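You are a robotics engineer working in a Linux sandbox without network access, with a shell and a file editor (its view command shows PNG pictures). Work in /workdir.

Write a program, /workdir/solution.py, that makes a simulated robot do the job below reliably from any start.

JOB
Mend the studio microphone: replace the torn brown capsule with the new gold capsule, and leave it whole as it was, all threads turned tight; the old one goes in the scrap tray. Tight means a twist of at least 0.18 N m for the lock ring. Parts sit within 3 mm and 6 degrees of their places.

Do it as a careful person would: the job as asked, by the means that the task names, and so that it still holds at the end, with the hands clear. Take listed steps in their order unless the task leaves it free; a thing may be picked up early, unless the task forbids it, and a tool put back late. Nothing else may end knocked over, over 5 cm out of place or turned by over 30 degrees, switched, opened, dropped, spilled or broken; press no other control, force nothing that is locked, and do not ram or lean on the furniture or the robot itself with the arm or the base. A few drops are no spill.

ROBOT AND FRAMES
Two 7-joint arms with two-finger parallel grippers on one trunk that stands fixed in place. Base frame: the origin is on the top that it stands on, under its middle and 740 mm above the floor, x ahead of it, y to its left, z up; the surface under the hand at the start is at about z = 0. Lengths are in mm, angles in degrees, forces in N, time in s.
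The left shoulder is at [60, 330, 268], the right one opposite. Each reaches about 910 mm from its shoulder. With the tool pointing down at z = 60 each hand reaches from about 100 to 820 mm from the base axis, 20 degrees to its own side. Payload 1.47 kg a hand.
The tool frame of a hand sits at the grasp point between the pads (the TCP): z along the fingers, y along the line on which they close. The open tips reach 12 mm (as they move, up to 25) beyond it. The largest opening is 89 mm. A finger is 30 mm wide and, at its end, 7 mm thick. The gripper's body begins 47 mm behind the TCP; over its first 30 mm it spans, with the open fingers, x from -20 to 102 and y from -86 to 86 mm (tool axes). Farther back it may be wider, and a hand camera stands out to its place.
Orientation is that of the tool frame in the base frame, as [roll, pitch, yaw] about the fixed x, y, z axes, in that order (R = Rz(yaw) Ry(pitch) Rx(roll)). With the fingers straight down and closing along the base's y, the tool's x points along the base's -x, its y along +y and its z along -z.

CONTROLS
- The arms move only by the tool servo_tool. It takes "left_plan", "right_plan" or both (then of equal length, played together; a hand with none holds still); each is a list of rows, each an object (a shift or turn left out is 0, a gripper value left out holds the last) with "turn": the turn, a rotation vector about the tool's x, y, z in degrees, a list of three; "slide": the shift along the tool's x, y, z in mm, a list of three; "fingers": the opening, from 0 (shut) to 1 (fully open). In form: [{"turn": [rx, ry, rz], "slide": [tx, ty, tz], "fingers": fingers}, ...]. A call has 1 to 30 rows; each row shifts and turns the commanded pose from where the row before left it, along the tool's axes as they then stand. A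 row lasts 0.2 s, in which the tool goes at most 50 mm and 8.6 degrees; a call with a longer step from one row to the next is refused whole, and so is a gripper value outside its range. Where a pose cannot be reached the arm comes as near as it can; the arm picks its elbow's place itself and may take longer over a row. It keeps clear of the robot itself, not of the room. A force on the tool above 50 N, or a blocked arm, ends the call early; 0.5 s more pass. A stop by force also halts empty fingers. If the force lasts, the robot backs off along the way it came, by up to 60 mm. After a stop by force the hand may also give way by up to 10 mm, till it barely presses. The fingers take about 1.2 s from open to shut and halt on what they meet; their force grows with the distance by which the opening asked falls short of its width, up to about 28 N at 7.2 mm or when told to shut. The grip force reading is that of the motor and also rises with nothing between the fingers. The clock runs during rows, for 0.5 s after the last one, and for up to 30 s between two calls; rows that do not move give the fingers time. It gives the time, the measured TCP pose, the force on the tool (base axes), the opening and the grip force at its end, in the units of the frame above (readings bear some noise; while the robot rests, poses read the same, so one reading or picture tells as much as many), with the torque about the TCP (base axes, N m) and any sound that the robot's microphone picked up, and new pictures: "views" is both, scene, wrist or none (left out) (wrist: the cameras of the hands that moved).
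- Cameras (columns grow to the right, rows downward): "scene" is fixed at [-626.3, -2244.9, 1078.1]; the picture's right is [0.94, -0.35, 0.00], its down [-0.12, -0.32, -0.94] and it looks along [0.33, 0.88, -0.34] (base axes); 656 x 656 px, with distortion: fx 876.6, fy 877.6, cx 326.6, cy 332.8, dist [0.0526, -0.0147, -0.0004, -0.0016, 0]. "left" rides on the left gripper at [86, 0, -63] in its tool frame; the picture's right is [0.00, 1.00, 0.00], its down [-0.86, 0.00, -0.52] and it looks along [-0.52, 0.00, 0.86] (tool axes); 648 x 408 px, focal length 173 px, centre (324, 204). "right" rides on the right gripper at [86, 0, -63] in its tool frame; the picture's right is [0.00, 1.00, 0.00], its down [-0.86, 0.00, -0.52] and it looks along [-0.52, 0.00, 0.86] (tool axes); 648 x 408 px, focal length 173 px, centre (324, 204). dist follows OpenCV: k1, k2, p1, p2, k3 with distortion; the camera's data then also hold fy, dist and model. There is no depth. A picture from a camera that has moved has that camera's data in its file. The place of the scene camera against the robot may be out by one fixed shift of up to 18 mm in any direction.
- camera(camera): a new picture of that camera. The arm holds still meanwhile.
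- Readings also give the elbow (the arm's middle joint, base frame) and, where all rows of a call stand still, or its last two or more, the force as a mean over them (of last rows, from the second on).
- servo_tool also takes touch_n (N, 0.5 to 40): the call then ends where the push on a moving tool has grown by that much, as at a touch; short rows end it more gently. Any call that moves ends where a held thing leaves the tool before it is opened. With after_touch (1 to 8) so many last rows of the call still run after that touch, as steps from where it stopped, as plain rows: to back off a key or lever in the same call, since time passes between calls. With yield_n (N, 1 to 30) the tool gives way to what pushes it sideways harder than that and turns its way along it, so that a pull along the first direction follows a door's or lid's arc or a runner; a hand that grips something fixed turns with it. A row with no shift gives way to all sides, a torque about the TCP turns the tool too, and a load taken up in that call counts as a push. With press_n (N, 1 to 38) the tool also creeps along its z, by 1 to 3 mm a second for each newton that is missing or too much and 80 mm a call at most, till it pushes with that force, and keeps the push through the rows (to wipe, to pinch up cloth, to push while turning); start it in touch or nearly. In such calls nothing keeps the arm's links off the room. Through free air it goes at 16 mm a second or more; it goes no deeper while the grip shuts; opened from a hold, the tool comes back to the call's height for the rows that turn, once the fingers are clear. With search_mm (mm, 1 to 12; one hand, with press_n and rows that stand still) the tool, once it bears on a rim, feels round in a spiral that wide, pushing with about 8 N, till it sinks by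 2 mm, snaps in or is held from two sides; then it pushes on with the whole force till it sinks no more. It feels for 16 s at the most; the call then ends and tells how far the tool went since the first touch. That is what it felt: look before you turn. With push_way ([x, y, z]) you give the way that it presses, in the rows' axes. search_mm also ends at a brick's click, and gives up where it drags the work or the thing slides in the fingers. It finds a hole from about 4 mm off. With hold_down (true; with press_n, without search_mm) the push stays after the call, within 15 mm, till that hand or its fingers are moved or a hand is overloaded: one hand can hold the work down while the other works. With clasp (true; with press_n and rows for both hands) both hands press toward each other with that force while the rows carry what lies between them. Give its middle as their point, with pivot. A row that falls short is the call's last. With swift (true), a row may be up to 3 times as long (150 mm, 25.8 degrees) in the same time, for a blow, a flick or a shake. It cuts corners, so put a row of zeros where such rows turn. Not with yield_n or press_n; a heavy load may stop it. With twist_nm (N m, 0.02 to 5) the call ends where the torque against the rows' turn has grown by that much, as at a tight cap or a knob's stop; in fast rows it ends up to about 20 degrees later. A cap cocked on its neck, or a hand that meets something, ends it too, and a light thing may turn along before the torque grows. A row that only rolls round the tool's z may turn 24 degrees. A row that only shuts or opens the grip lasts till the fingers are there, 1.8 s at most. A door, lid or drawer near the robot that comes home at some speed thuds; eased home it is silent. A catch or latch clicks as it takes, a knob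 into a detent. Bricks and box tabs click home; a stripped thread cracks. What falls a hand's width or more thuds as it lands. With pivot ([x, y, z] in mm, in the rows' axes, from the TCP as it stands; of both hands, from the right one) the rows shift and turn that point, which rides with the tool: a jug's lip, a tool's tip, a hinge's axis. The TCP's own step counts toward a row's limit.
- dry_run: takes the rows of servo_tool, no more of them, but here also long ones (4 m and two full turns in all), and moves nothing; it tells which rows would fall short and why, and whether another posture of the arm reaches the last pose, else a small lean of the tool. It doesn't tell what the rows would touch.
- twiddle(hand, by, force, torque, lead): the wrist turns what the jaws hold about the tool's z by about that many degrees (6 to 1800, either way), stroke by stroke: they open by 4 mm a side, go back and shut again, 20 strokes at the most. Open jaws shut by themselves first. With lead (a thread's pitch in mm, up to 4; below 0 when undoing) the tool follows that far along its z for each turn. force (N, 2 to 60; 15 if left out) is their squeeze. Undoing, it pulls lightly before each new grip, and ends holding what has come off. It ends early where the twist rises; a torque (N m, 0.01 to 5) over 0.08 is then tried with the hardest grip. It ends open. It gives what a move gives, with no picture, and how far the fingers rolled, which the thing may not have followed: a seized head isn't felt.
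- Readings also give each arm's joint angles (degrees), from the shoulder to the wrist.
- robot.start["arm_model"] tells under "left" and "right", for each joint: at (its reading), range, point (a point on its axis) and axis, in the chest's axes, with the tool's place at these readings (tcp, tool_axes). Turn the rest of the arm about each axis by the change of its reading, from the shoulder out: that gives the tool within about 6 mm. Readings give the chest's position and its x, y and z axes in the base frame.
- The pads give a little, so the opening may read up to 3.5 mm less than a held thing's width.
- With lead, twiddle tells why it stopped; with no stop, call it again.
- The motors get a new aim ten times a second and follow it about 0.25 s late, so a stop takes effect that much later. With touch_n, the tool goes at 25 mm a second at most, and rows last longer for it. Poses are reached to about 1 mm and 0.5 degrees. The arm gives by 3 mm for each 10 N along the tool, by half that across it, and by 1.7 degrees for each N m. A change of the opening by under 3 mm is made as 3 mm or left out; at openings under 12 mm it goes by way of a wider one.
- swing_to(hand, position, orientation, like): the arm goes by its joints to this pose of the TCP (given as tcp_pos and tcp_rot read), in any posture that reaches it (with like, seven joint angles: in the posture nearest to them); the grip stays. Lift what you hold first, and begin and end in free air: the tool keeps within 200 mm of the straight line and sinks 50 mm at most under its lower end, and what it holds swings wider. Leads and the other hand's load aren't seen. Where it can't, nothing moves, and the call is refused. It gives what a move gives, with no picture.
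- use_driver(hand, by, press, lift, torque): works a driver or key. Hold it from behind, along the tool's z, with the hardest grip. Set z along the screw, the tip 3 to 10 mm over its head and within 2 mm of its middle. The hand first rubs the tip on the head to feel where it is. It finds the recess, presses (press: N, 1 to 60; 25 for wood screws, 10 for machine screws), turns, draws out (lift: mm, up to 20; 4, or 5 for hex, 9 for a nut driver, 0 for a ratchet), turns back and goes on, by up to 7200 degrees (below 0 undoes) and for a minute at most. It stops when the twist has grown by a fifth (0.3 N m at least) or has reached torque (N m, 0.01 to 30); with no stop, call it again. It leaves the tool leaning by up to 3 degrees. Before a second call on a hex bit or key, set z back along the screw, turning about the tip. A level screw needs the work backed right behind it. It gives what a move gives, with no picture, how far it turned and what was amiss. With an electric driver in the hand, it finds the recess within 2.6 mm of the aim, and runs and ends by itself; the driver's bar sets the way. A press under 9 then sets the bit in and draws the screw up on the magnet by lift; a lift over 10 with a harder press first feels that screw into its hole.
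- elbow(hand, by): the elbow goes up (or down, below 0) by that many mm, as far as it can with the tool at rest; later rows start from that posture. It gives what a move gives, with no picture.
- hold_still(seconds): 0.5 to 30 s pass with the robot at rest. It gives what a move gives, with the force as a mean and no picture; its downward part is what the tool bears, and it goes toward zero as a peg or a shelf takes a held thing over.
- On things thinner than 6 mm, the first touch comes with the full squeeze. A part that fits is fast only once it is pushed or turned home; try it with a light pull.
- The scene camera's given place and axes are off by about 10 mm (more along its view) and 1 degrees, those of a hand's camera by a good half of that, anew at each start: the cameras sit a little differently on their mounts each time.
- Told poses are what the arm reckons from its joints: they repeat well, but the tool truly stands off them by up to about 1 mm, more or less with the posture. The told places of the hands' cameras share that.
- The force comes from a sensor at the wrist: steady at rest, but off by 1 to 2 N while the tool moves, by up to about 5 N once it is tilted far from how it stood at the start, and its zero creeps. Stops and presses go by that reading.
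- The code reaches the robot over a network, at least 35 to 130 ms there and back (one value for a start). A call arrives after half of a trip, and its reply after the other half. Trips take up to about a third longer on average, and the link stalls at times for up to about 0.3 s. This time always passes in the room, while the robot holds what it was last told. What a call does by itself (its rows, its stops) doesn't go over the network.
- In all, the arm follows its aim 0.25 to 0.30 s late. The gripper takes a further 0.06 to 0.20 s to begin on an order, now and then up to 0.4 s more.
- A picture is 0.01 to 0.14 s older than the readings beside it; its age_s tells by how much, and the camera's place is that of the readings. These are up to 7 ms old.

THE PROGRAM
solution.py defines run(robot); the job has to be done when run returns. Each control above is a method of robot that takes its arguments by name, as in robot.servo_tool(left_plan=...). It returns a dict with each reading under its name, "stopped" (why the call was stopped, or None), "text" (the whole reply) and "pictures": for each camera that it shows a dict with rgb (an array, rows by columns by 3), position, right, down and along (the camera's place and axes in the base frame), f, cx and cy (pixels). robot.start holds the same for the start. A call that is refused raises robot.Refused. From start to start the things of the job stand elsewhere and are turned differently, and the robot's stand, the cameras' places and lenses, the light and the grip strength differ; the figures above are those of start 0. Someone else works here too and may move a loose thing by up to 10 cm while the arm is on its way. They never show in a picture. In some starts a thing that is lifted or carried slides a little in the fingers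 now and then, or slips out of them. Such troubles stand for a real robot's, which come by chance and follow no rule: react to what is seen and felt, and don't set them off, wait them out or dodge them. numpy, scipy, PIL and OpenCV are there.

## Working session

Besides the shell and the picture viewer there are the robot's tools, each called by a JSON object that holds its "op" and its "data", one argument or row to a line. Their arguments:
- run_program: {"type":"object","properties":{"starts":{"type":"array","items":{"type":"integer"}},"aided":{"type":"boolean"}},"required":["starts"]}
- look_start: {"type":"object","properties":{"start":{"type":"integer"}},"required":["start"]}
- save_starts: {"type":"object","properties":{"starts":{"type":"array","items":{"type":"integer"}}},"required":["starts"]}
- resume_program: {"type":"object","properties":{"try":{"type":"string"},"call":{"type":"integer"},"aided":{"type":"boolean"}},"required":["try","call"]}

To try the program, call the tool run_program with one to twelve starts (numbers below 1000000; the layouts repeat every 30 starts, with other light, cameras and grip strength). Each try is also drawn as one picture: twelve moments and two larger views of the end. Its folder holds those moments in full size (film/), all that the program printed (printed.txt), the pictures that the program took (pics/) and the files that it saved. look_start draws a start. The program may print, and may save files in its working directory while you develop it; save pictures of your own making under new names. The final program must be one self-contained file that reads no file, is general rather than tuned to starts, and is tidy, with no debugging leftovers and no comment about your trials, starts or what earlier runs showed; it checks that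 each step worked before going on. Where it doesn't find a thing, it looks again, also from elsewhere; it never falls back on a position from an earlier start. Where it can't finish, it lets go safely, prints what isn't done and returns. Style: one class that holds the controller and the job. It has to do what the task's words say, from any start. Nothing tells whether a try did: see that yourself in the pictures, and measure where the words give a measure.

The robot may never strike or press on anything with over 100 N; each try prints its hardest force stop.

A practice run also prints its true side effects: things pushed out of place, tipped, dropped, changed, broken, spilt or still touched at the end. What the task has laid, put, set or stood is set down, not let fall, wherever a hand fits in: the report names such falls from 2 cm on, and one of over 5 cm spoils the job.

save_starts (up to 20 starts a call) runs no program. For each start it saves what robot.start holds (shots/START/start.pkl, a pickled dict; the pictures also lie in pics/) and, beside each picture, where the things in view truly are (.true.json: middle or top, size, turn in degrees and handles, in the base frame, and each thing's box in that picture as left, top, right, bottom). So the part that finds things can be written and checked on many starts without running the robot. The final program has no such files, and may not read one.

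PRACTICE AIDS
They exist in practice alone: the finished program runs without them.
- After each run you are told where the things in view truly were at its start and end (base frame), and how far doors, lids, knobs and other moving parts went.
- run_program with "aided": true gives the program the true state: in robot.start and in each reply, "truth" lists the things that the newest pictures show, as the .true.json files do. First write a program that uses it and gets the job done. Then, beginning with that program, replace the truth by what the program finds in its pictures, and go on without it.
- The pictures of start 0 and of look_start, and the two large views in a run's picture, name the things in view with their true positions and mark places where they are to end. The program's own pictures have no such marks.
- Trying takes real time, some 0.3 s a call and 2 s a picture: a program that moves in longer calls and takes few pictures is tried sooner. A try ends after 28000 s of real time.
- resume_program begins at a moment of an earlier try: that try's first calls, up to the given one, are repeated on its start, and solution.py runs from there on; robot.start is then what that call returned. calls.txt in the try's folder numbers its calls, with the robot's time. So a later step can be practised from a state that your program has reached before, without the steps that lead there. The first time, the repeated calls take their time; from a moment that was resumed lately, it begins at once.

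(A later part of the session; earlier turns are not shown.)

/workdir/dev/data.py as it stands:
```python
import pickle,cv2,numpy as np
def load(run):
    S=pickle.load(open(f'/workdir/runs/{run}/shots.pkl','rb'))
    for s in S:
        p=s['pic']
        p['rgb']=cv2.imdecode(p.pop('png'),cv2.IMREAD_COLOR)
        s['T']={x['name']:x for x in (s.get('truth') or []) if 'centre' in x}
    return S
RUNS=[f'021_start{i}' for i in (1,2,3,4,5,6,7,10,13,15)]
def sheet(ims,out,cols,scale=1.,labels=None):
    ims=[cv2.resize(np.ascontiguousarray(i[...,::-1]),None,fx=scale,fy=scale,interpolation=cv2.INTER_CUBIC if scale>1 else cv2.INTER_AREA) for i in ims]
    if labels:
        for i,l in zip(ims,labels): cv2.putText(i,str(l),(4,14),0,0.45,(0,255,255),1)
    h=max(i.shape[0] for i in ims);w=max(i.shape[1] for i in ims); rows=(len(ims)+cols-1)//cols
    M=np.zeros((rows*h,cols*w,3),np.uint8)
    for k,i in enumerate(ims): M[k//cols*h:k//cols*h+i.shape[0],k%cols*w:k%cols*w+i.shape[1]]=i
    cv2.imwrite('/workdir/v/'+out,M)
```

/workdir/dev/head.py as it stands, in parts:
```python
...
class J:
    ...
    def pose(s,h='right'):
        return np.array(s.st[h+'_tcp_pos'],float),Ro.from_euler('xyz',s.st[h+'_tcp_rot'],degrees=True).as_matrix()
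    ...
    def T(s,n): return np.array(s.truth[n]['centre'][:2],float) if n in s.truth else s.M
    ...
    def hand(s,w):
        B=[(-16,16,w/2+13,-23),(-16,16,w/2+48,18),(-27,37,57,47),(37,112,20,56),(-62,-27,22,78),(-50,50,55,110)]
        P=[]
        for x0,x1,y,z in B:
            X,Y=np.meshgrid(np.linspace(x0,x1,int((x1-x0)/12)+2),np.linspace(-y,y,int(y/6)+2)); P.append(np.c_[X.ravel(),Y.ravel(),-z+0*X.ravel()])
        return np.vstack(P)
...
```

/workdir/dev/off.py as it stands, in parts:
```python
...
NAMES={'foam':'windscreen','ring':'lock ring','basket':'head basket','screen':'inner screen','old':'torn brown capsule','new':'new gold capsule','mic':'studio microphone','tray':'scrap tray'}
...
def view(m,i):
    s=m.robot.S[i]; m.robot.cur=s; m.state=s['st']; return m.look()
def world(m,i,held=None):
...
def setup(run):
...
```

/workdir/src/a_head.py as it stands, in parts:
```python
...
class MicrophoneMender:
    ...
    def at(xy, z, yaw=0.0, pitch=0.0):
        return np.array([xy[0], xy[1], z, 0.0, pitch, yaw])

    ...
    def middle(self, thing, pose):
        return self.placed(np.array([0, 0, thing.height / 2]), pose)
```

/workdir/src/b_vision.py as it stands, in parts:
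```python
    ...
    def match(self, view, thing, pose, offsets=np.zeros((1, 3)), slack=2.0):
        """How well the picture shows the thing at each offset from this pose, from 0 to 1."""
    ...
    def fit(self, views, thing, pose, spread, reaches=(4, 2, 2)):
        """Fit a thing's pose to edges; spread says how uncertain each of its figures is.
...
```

View /workdir/v/s.png

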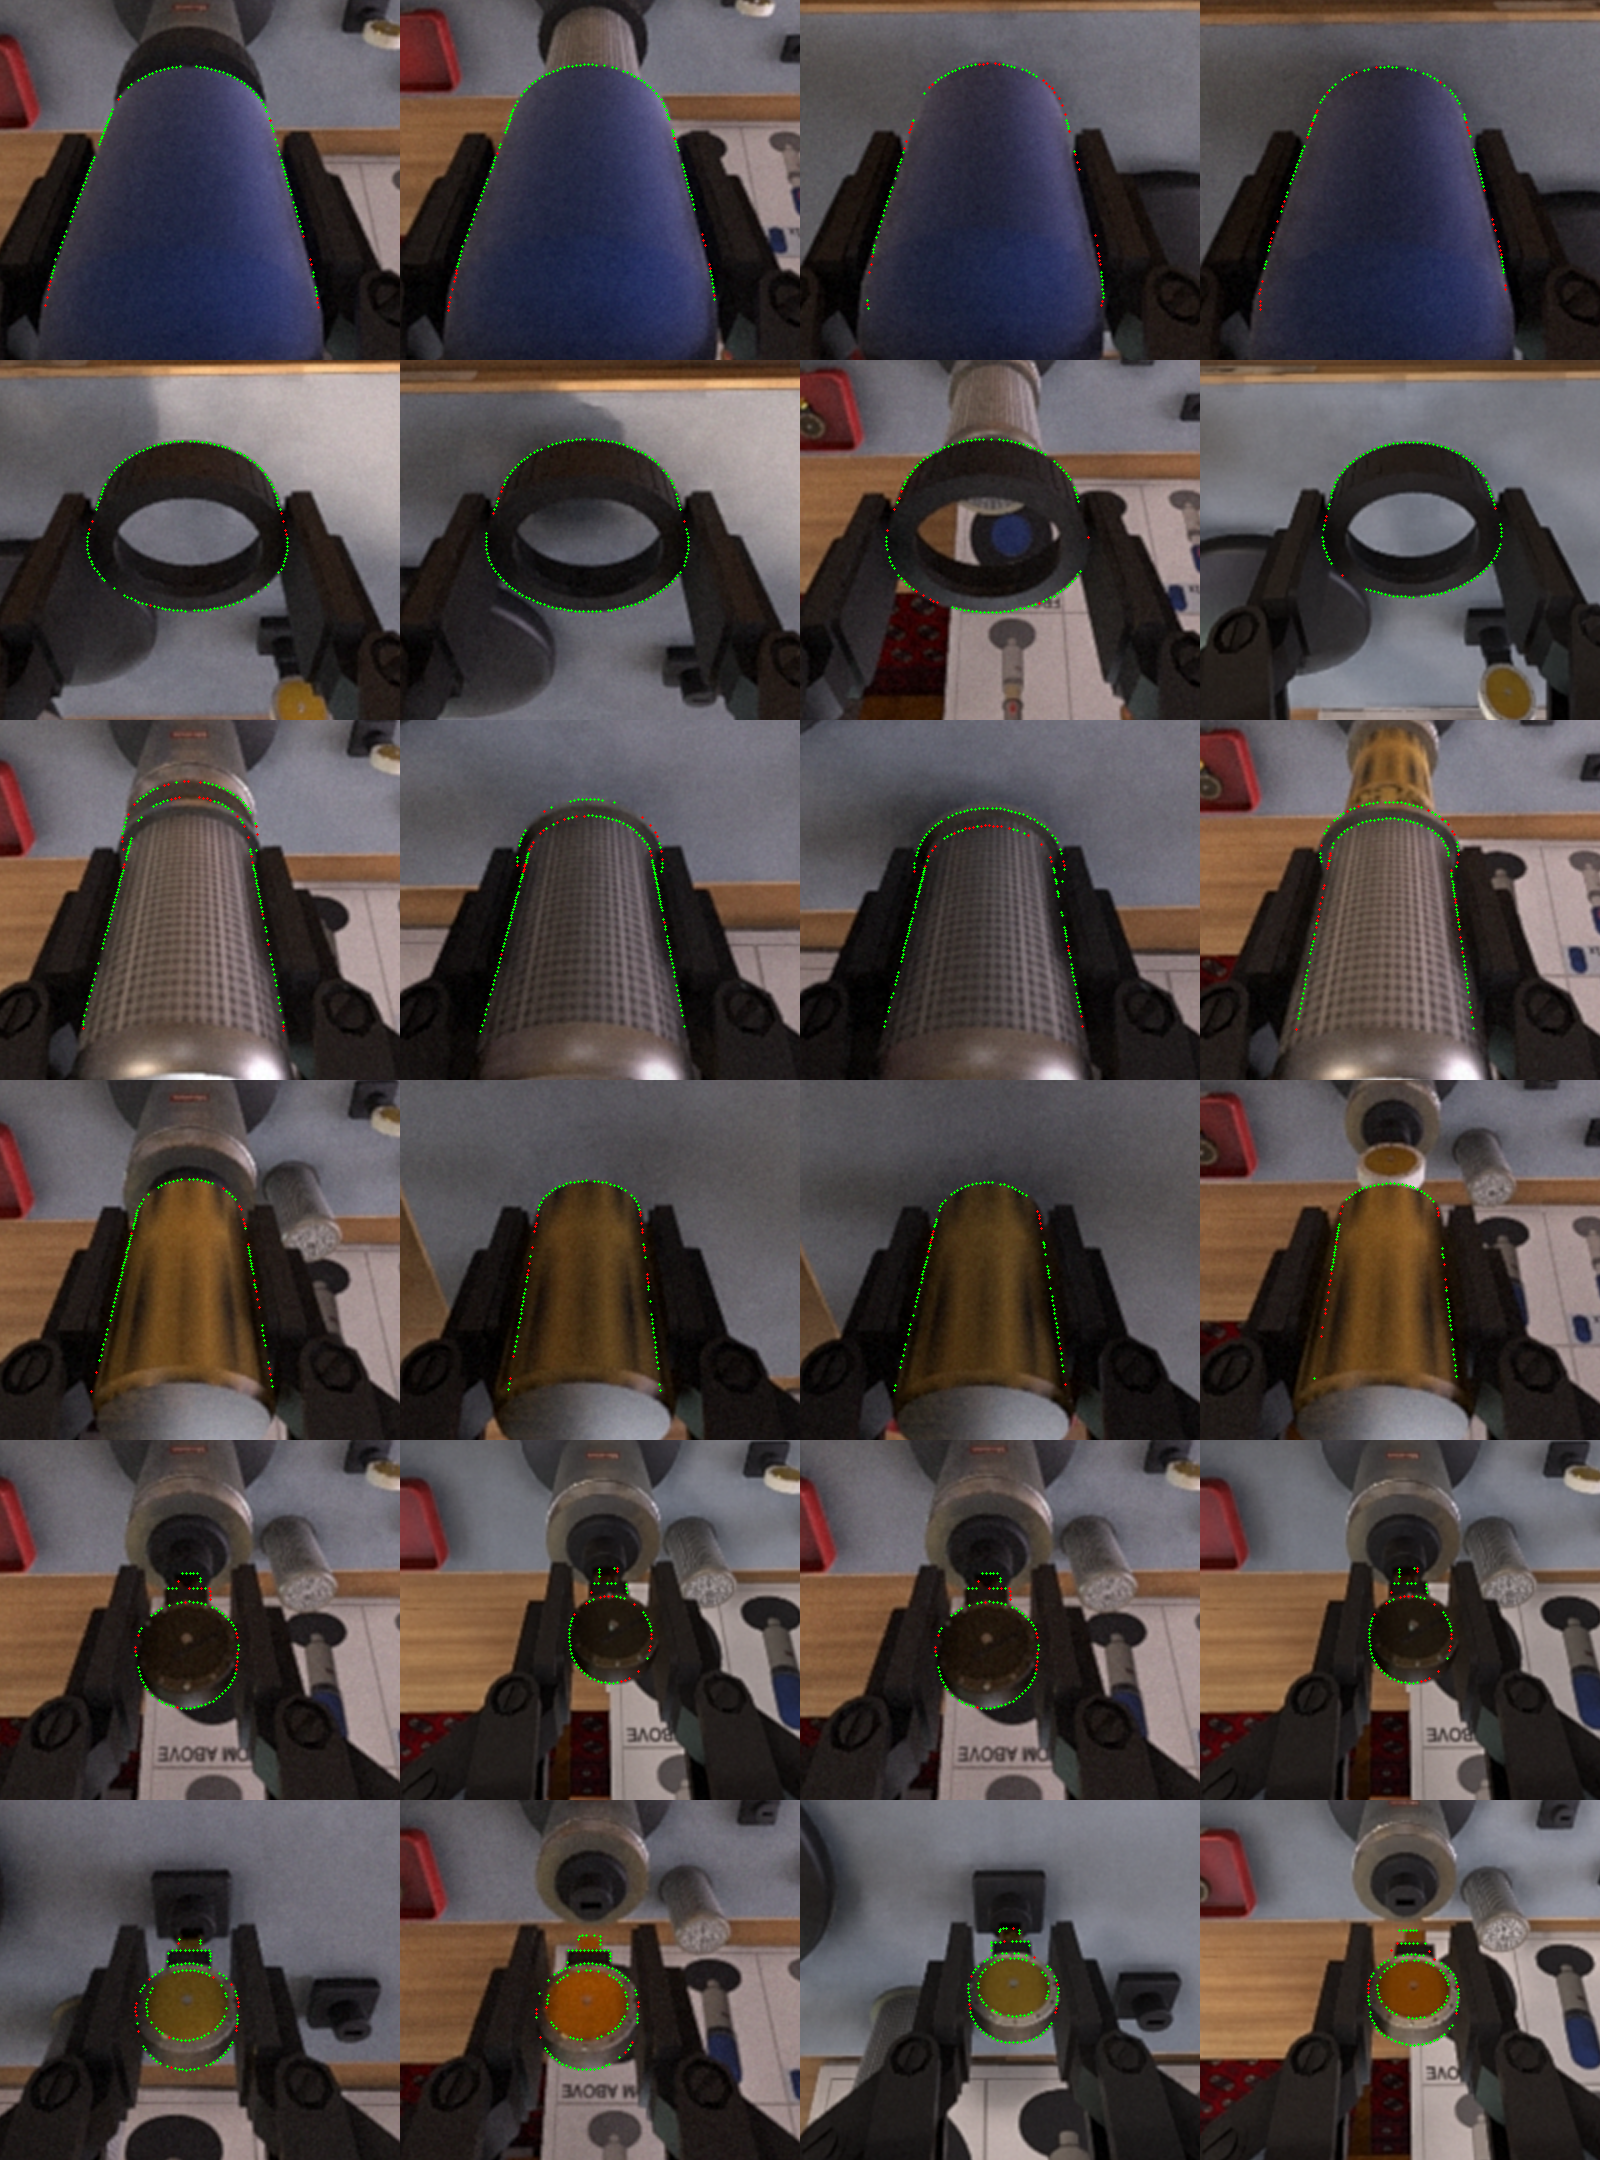

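```bash
cd /workdir/dev && cat > t3.py <<'E'
from off import *
from collections import defaultdict
R=defaultdict(list)
for run in RUNS:
    m=setup(run); S=m.robot.S
    for i,s in enumerate(S):
        w=s['tag'].split(); k=[k for k,n in NAMES.items() if ' '.join(w[1:])==n]
        if s['tag']=='off': k=['foam']
        elif not k or w[0] not in('lifted','carried','over'): continue
        k=k[0]; T=world(m,i,k); v=view(m,i); th=m.held; hand=v.hand.copy()
        tr=np.array(T[NAMES[k]]['centre'])-hand[:3]; v.hand=np.zeros(6)
        dz=np.arange(-24,6.1,1); offs=np.outer(dz,[0,0,1]); p=m.at([0,0],-th.grip)
        sc=m.match(v,th,p,offs); p[2]+=dz[(sc-0.002*abs(dz)).argmax()]
        p=m.fit([v],th,p,[0,.3,2,0,0,0],(2,2)); q=m.match(v,th,p)[0]
        mid=m.middle(th,p); e=mid-tr
        R[k,w[0]].append([e[2],p[2]+th.grip,q])
        if abs(e[2])>2.5 or abs(p[2]+th.grip)>3 or abs(tr[0])>1.6 or T[NAMES[k]]['tilt']>2: print(run[4:],s['tag'][:14],'e %.1f slip %.1f truex %.1f'%(e[2],p[2]+th.grip,tr[0]),'tilt',T[NAMES[k]]['tilt'],'q %.2f'%q)
for k,a in sorted(R.items()):
    a=np.array(a); print(k,len(a),'err %.1f sd %.1f slip med %.1f q %.2f'%(np.median(a[:,0]),a[:,0].std(),np.median(a[:,1]),a[:,2].min()))
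E
python3 t3.py
```

```text
start1 lifted windscr e -7.3 slip -8.2 truex 0.2 tilt 0 q 0.84
start1 off e 4.3 slip 0.6 truex 0.5 tilt 1 q 0.67
start1 carried windsc e 4.7 slip 0.1 truex 1.6 tilt 1 q 0.58
start1 lifted head ba e -9.0 slip -8.9 truex -0.2 tilt 0 q 0.96
start1 lifted inner s e 1.6 slip 3.1 truex 1.1 tilt 0 q 0.78
start1 over inner scr e 1.9 slip 3.3 truex 0.3 tilt 0 q 0.67
start1 lifted head ba e 5.2 slip 5.9 truex 0.0 tilt 0 q 0.86
start1 over windscree e -9.3 slip -10.2 truex -0.4 tilt 0 q 0.55
start2 carried windsc e 2.6 slip -1.7 truex -0.3 tilt 1 q 0.68
start2 over new gold  e -0.4 slip 0.4 truex -0.6 tilt 4 q 0.87
start2 lifted windscr e -10.0 slip -10.2 truex -0.1 tilt 0 q 0.64
start3 off e 0.6 slip -4.1 truex -0.1 tilt 0 q 0.90
start3 carried windsc e -3.1 slip -8.7 truex 0.0 tilt 0 q 0.65
start3 lifted head ba e -10.7 slip -9.9 truex 0.4 tilt 0 q 0.82
start3 lifted windscr e -9.1 slip -10.1 truex -0.5 tilt 0 q 0.69
start4 carried windsc e 0.4 slip -3.2 truex 0.3 tilt 0 q 0.71
start4 lifted head ba e -10.3 slip -11.5 truex 0.1 tilt 0 q 0.93
start4 lifted inner s e -3.2 slip -2.9 truex -0.1 tilt 0 q 0.85
start4 lifted head ba e 3.7 slip 3.3 truex 0.0 tilt 0 q 0.89
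start4 lifted windscr e -8.7 slip -9.4 truex -1.2 tilt 0 q 0.66
start5 carried windsc e 3.1 slip -3.3 truex 0.3 tilt 1 q 0.65
start5 lifted head ba e -1.0 slip -10.7 truex 0.0 tilt 0 q 0.75
start5 carried head b e 0.9 slip -9.4 truex -0.8 tilt 0 q 0.81
start5 over head bask e 3.3 slip 3.8 truex 0.6 tilt 0 q 0.78
start6 carried windsc e 3.9 slip 1.3 truex -0.1 tilt 0 q 0.70
start6 lifted head ba e 2.9 slip 2.6 truex 0.3 tilt 1 q 0.83
start7 off e -0.4 slip -4.5 truex -0.2 tilt 1 q 0.92
start7 carried windsc e 0.4 slip -5.2 truex -0.9 tilt 1 q 0.67
start10 off e 4.4 slip -1.5 truex 1.2 tilt 2 q 0.75
start10 carried windsc e 5.0 slip -2.2 truex 1.0 tilt 2 q 0.54
start10 lifted head ba e -6.4 slip -6.1 truex 0.1 tilt 0 q 0.91
start10 carried head b e 2.9 slip 3.3 truex -0.3 tilt 0 q 0.70
start10 lifted inner s e 2.5 slip 3.0 truex -0.4 tilt 0 q 0.61
start10 over inner scr e 2.2 slip 3.2 truex -0.4 tilt 0 q 0.76
start10 lifted head ba e 6.2 slip 6.6 truex 0.4 tilt 0 q 0.61
start10 over head bask e 2.9 slip 3.2 truex 0.4 tilt 0 q 0.83
start10 lifted windscr e 4.2 slip 3.3 truex -0.1 tilt 0 q 0.61
start10 over windscree e 5.2 slip 4.4 truex 0.2 tilt 0 q 0.58
start13 off e 2.5 slip 2.3 truex 0.3 tilt 0 q 0.74
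start13 carried windsc e 3.6 slip 1.8 truex 1.0 tilt 0 q 0.55
start13 carried lock r e 3.8 slip 4.6 truex -0.6 tilt 0 q 0.54
start13 lifted head ba e -10.1 slip -9.0 truex 0.3 tilt 0 q 0.88
start13 lifted head ba e 4.4 slip 4.8 truex 0.1 tilt 0 q 0.87
start13 lifted lock ri e -5.9 slip -5.9 truex -0.2 tilt 0 q 0.49
start13 lifted windscr e -6.1 slip -6.9 truex -0.1 tilt 0 q 0.57
start13 over windscree e -6.6 slip -7.5 truex -0.7 tilt 0 q 0.61
start15 off e -1.2 slip -3.4 truex -0.1 tilt 0 q 0.96
start15 carried windsc e -3.6 slip -6.6 truex -0.2 tilt 0 q 0.67
start15 lifted windscr e -2.6 slip -3.1 truex 0.1 tilt 0 q 0.69
('basket', 'carried') 10 err 0.6 sd 1.3 slip med -0.2 q 0.70
('basket', 'lifted') 20 err -0.6 sd 5.1 slip med -0.4 q 0.61
('basket', 'over') 10 err 0.0 sd 1.9 slip med 0.2 q 0.74
('foam', 'carried') 10 err 2.9 sd 2.9 slip med -2.7 q 0.54
('foam', 'lifted') 20 err -0.1 sd 4.0 slip med -0.8 q 0.57
('foam', 'off') 10 err 1.1 sd 1.8 slip med -1.5 q 0.67
('foam', 'over') 10 err 0.1 sd 4.0 slip med -0.1 q 0.55
('new', 'lifted') 10 err 0.0 sd 0.9 slip med 0.0 q 0.76
('new', 'over') 10 err -0.1 sd 1.0 slip med 0.4 q 0.83
('ring', 'carried') 10 err 0.7 sd 1.3 slip med 0.7 q 0.51
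('ring', 'lifted') 10 err -0.2 sd 1.8 slip med 0.7 q 0.49
('ring', 'over') 10 err 0.1 sd 0.6 slip med 1.0 q 0.58
('screen', 'carried') 10 err -0.0 sd 0.7 slip med 0.5 q 0.77
('screen', 'lifted') 20 err -0.1 sd 1.3 slip med 0.7 q 0.61
('screen', 'over') 10 err 0.2 sd 1.1 slip med 1.6 q 0.67
```

```bash
cd /workdir/dev && cat > t4.py <<'E'
from off import *
from collections import defaultdict
R=defaultdict(list)
for run in RUNS:
    m=setup(run); S=m.robot.S; Mv=m.fit(m.V,m.mic,m.mic.pose,[10,10,0,0,0,0],(8,4,2,2))
    for i,s in enumerate(S):
        k={'hover windscreen':'foam','end':'foam','hover ring':'ring','tight':'ring','hover head basket':'basket','seated head basket':'basket','hover inner screen':'screen','seated inner screen':'screen','hover torn brown capsule':'old','seated new gold capsule':'new'}.get(s['tag'])
        if not k: continue
        T=world(m,i); th=getattr(m,k); tp=th.pose
        if tp[2]<100: continue
        v=view(m,i); p=m.at(Mv,12+th.seat); q0=m.match(v,th,p)[0]
        dz=np.arange(-4,60.1,1); sc=m.match(v,th,p,np.outer(dz,[0,0,1])); far=sc[dz>5].max(); p[2]+=dz[sc.argmax()]
        p=m.fit([v],th,p,[.3,.3,3,0,0,0],(2,2))
        p2=m.fit([v],th,m.at(Mv,12+th.seat),[2,2,0,0,0,0],(3,2))
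        R[k,s['tag']].append([p[2]-tp[2],q0,far,*(p2-Mv)[:2]])
        # absent test
        for o in('foam','basket','screen','ring'):
            ot=getattr(m,o)
            if ot.pose[2]<100 if ot.pose is not None else False: R['absent',o].append([0,m.match(v,ot,m.at(Mv,12+ot.seat))[0],0,0,0])
for k,a in sorted(R.items()):
    a=np.array(a); print(k,len(a),'dz',np.percentile(a[:,0],[0,50,100]),'q',np.percentile(a[:,1],[0,50,100]),'far %.2f'%a[:,2].max(),'xy',a[:,3:].mean(0),a[:,3:].std(0))
E
python3 t4.py
```

```text
('absent', 'basket') 40 dz [0. 0. 0.] q [0.   0.16 0.4 ] far 0.00 xy [0. 0.] [0. 0.]
('absent', 'foam') 80 dz [0. 0. 0.] q [0.   0.01 0.08] far 0.00 xy [0. 0.] [0. 0.]
('absent', 'ring') 60 dz [0. 0. 0.] q [0.   0.01 0.08] far 0.00 xy [0. 0.] [0. 0.]
('absent', 'screen') 20 dz [0. 0. 0.] q [0.11 0.24 0.41] far 0.00 xy [0. 0.] [0. 0.]
('basket', 'hover head basket') 10 dz [-0.5   0.14  0.65] q [0.72 0.81 0.85] far 0.71 xy [-0.04  0.47] [0.43 0.44]
('basket', 'seated head basket') 10 dz [-0.95 -0.22  2.67] q [0.68 0.81 0.88] far 0.78 xy [-0.09  0.78] [0.59 0.45]
('foam', 'end') 10 dz [-3.42 -0.93  1.66] q [0.82 0.86 0.93] far 0.74 xy [-0.26  0.77] [0.63 0.36]
('foam', 'hover windscreen') 10 dz [-2.48  0.02  0.71] q [0.83 0.86 0.98] far 0.66 xy [0.07 0.59] [0.23 0.32]
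('new', 'seated new gold capsule') 10 dz [-0.64  0.31  2.89] q [0.65 0.76 0.82] far 0.52 xy [0.22 0.6 ] [0.43 0.47]
('old', 'hover torn brown capsule') 10 dz [-1.3   0.38 50.95] q [0.52 0.65 0.74] far 0.73 xy [-0.02  0.66] [0.42 0.27]
('ring', 'hover ring') 10 dz [-0.3   1.54  4.09] q [0.82 0.86 0.89] far 0.98 xy [0.52 0.3 ] [0.33 0.27]
('ring', 'tight') 10 dz [-0.63 -0.11  0.74] q [0.83 0.97 1.  ] far 0.77 xy [0.32 0.87] [0.63 0.45]
('screen', 'hover inner screen') 10 dz [-1.21 -0.29  0.27] q [0.61 0.79 0.87] far 0.60 xy [-0.07  0.71] [0.35 0.33]
('screen', 'seated inner screen') 10 dz [-0.84  0.28  0.98] q [0.47 0.83 0.91] far 0.83 xy [0.53 0.78] [0.66 0.37]
```

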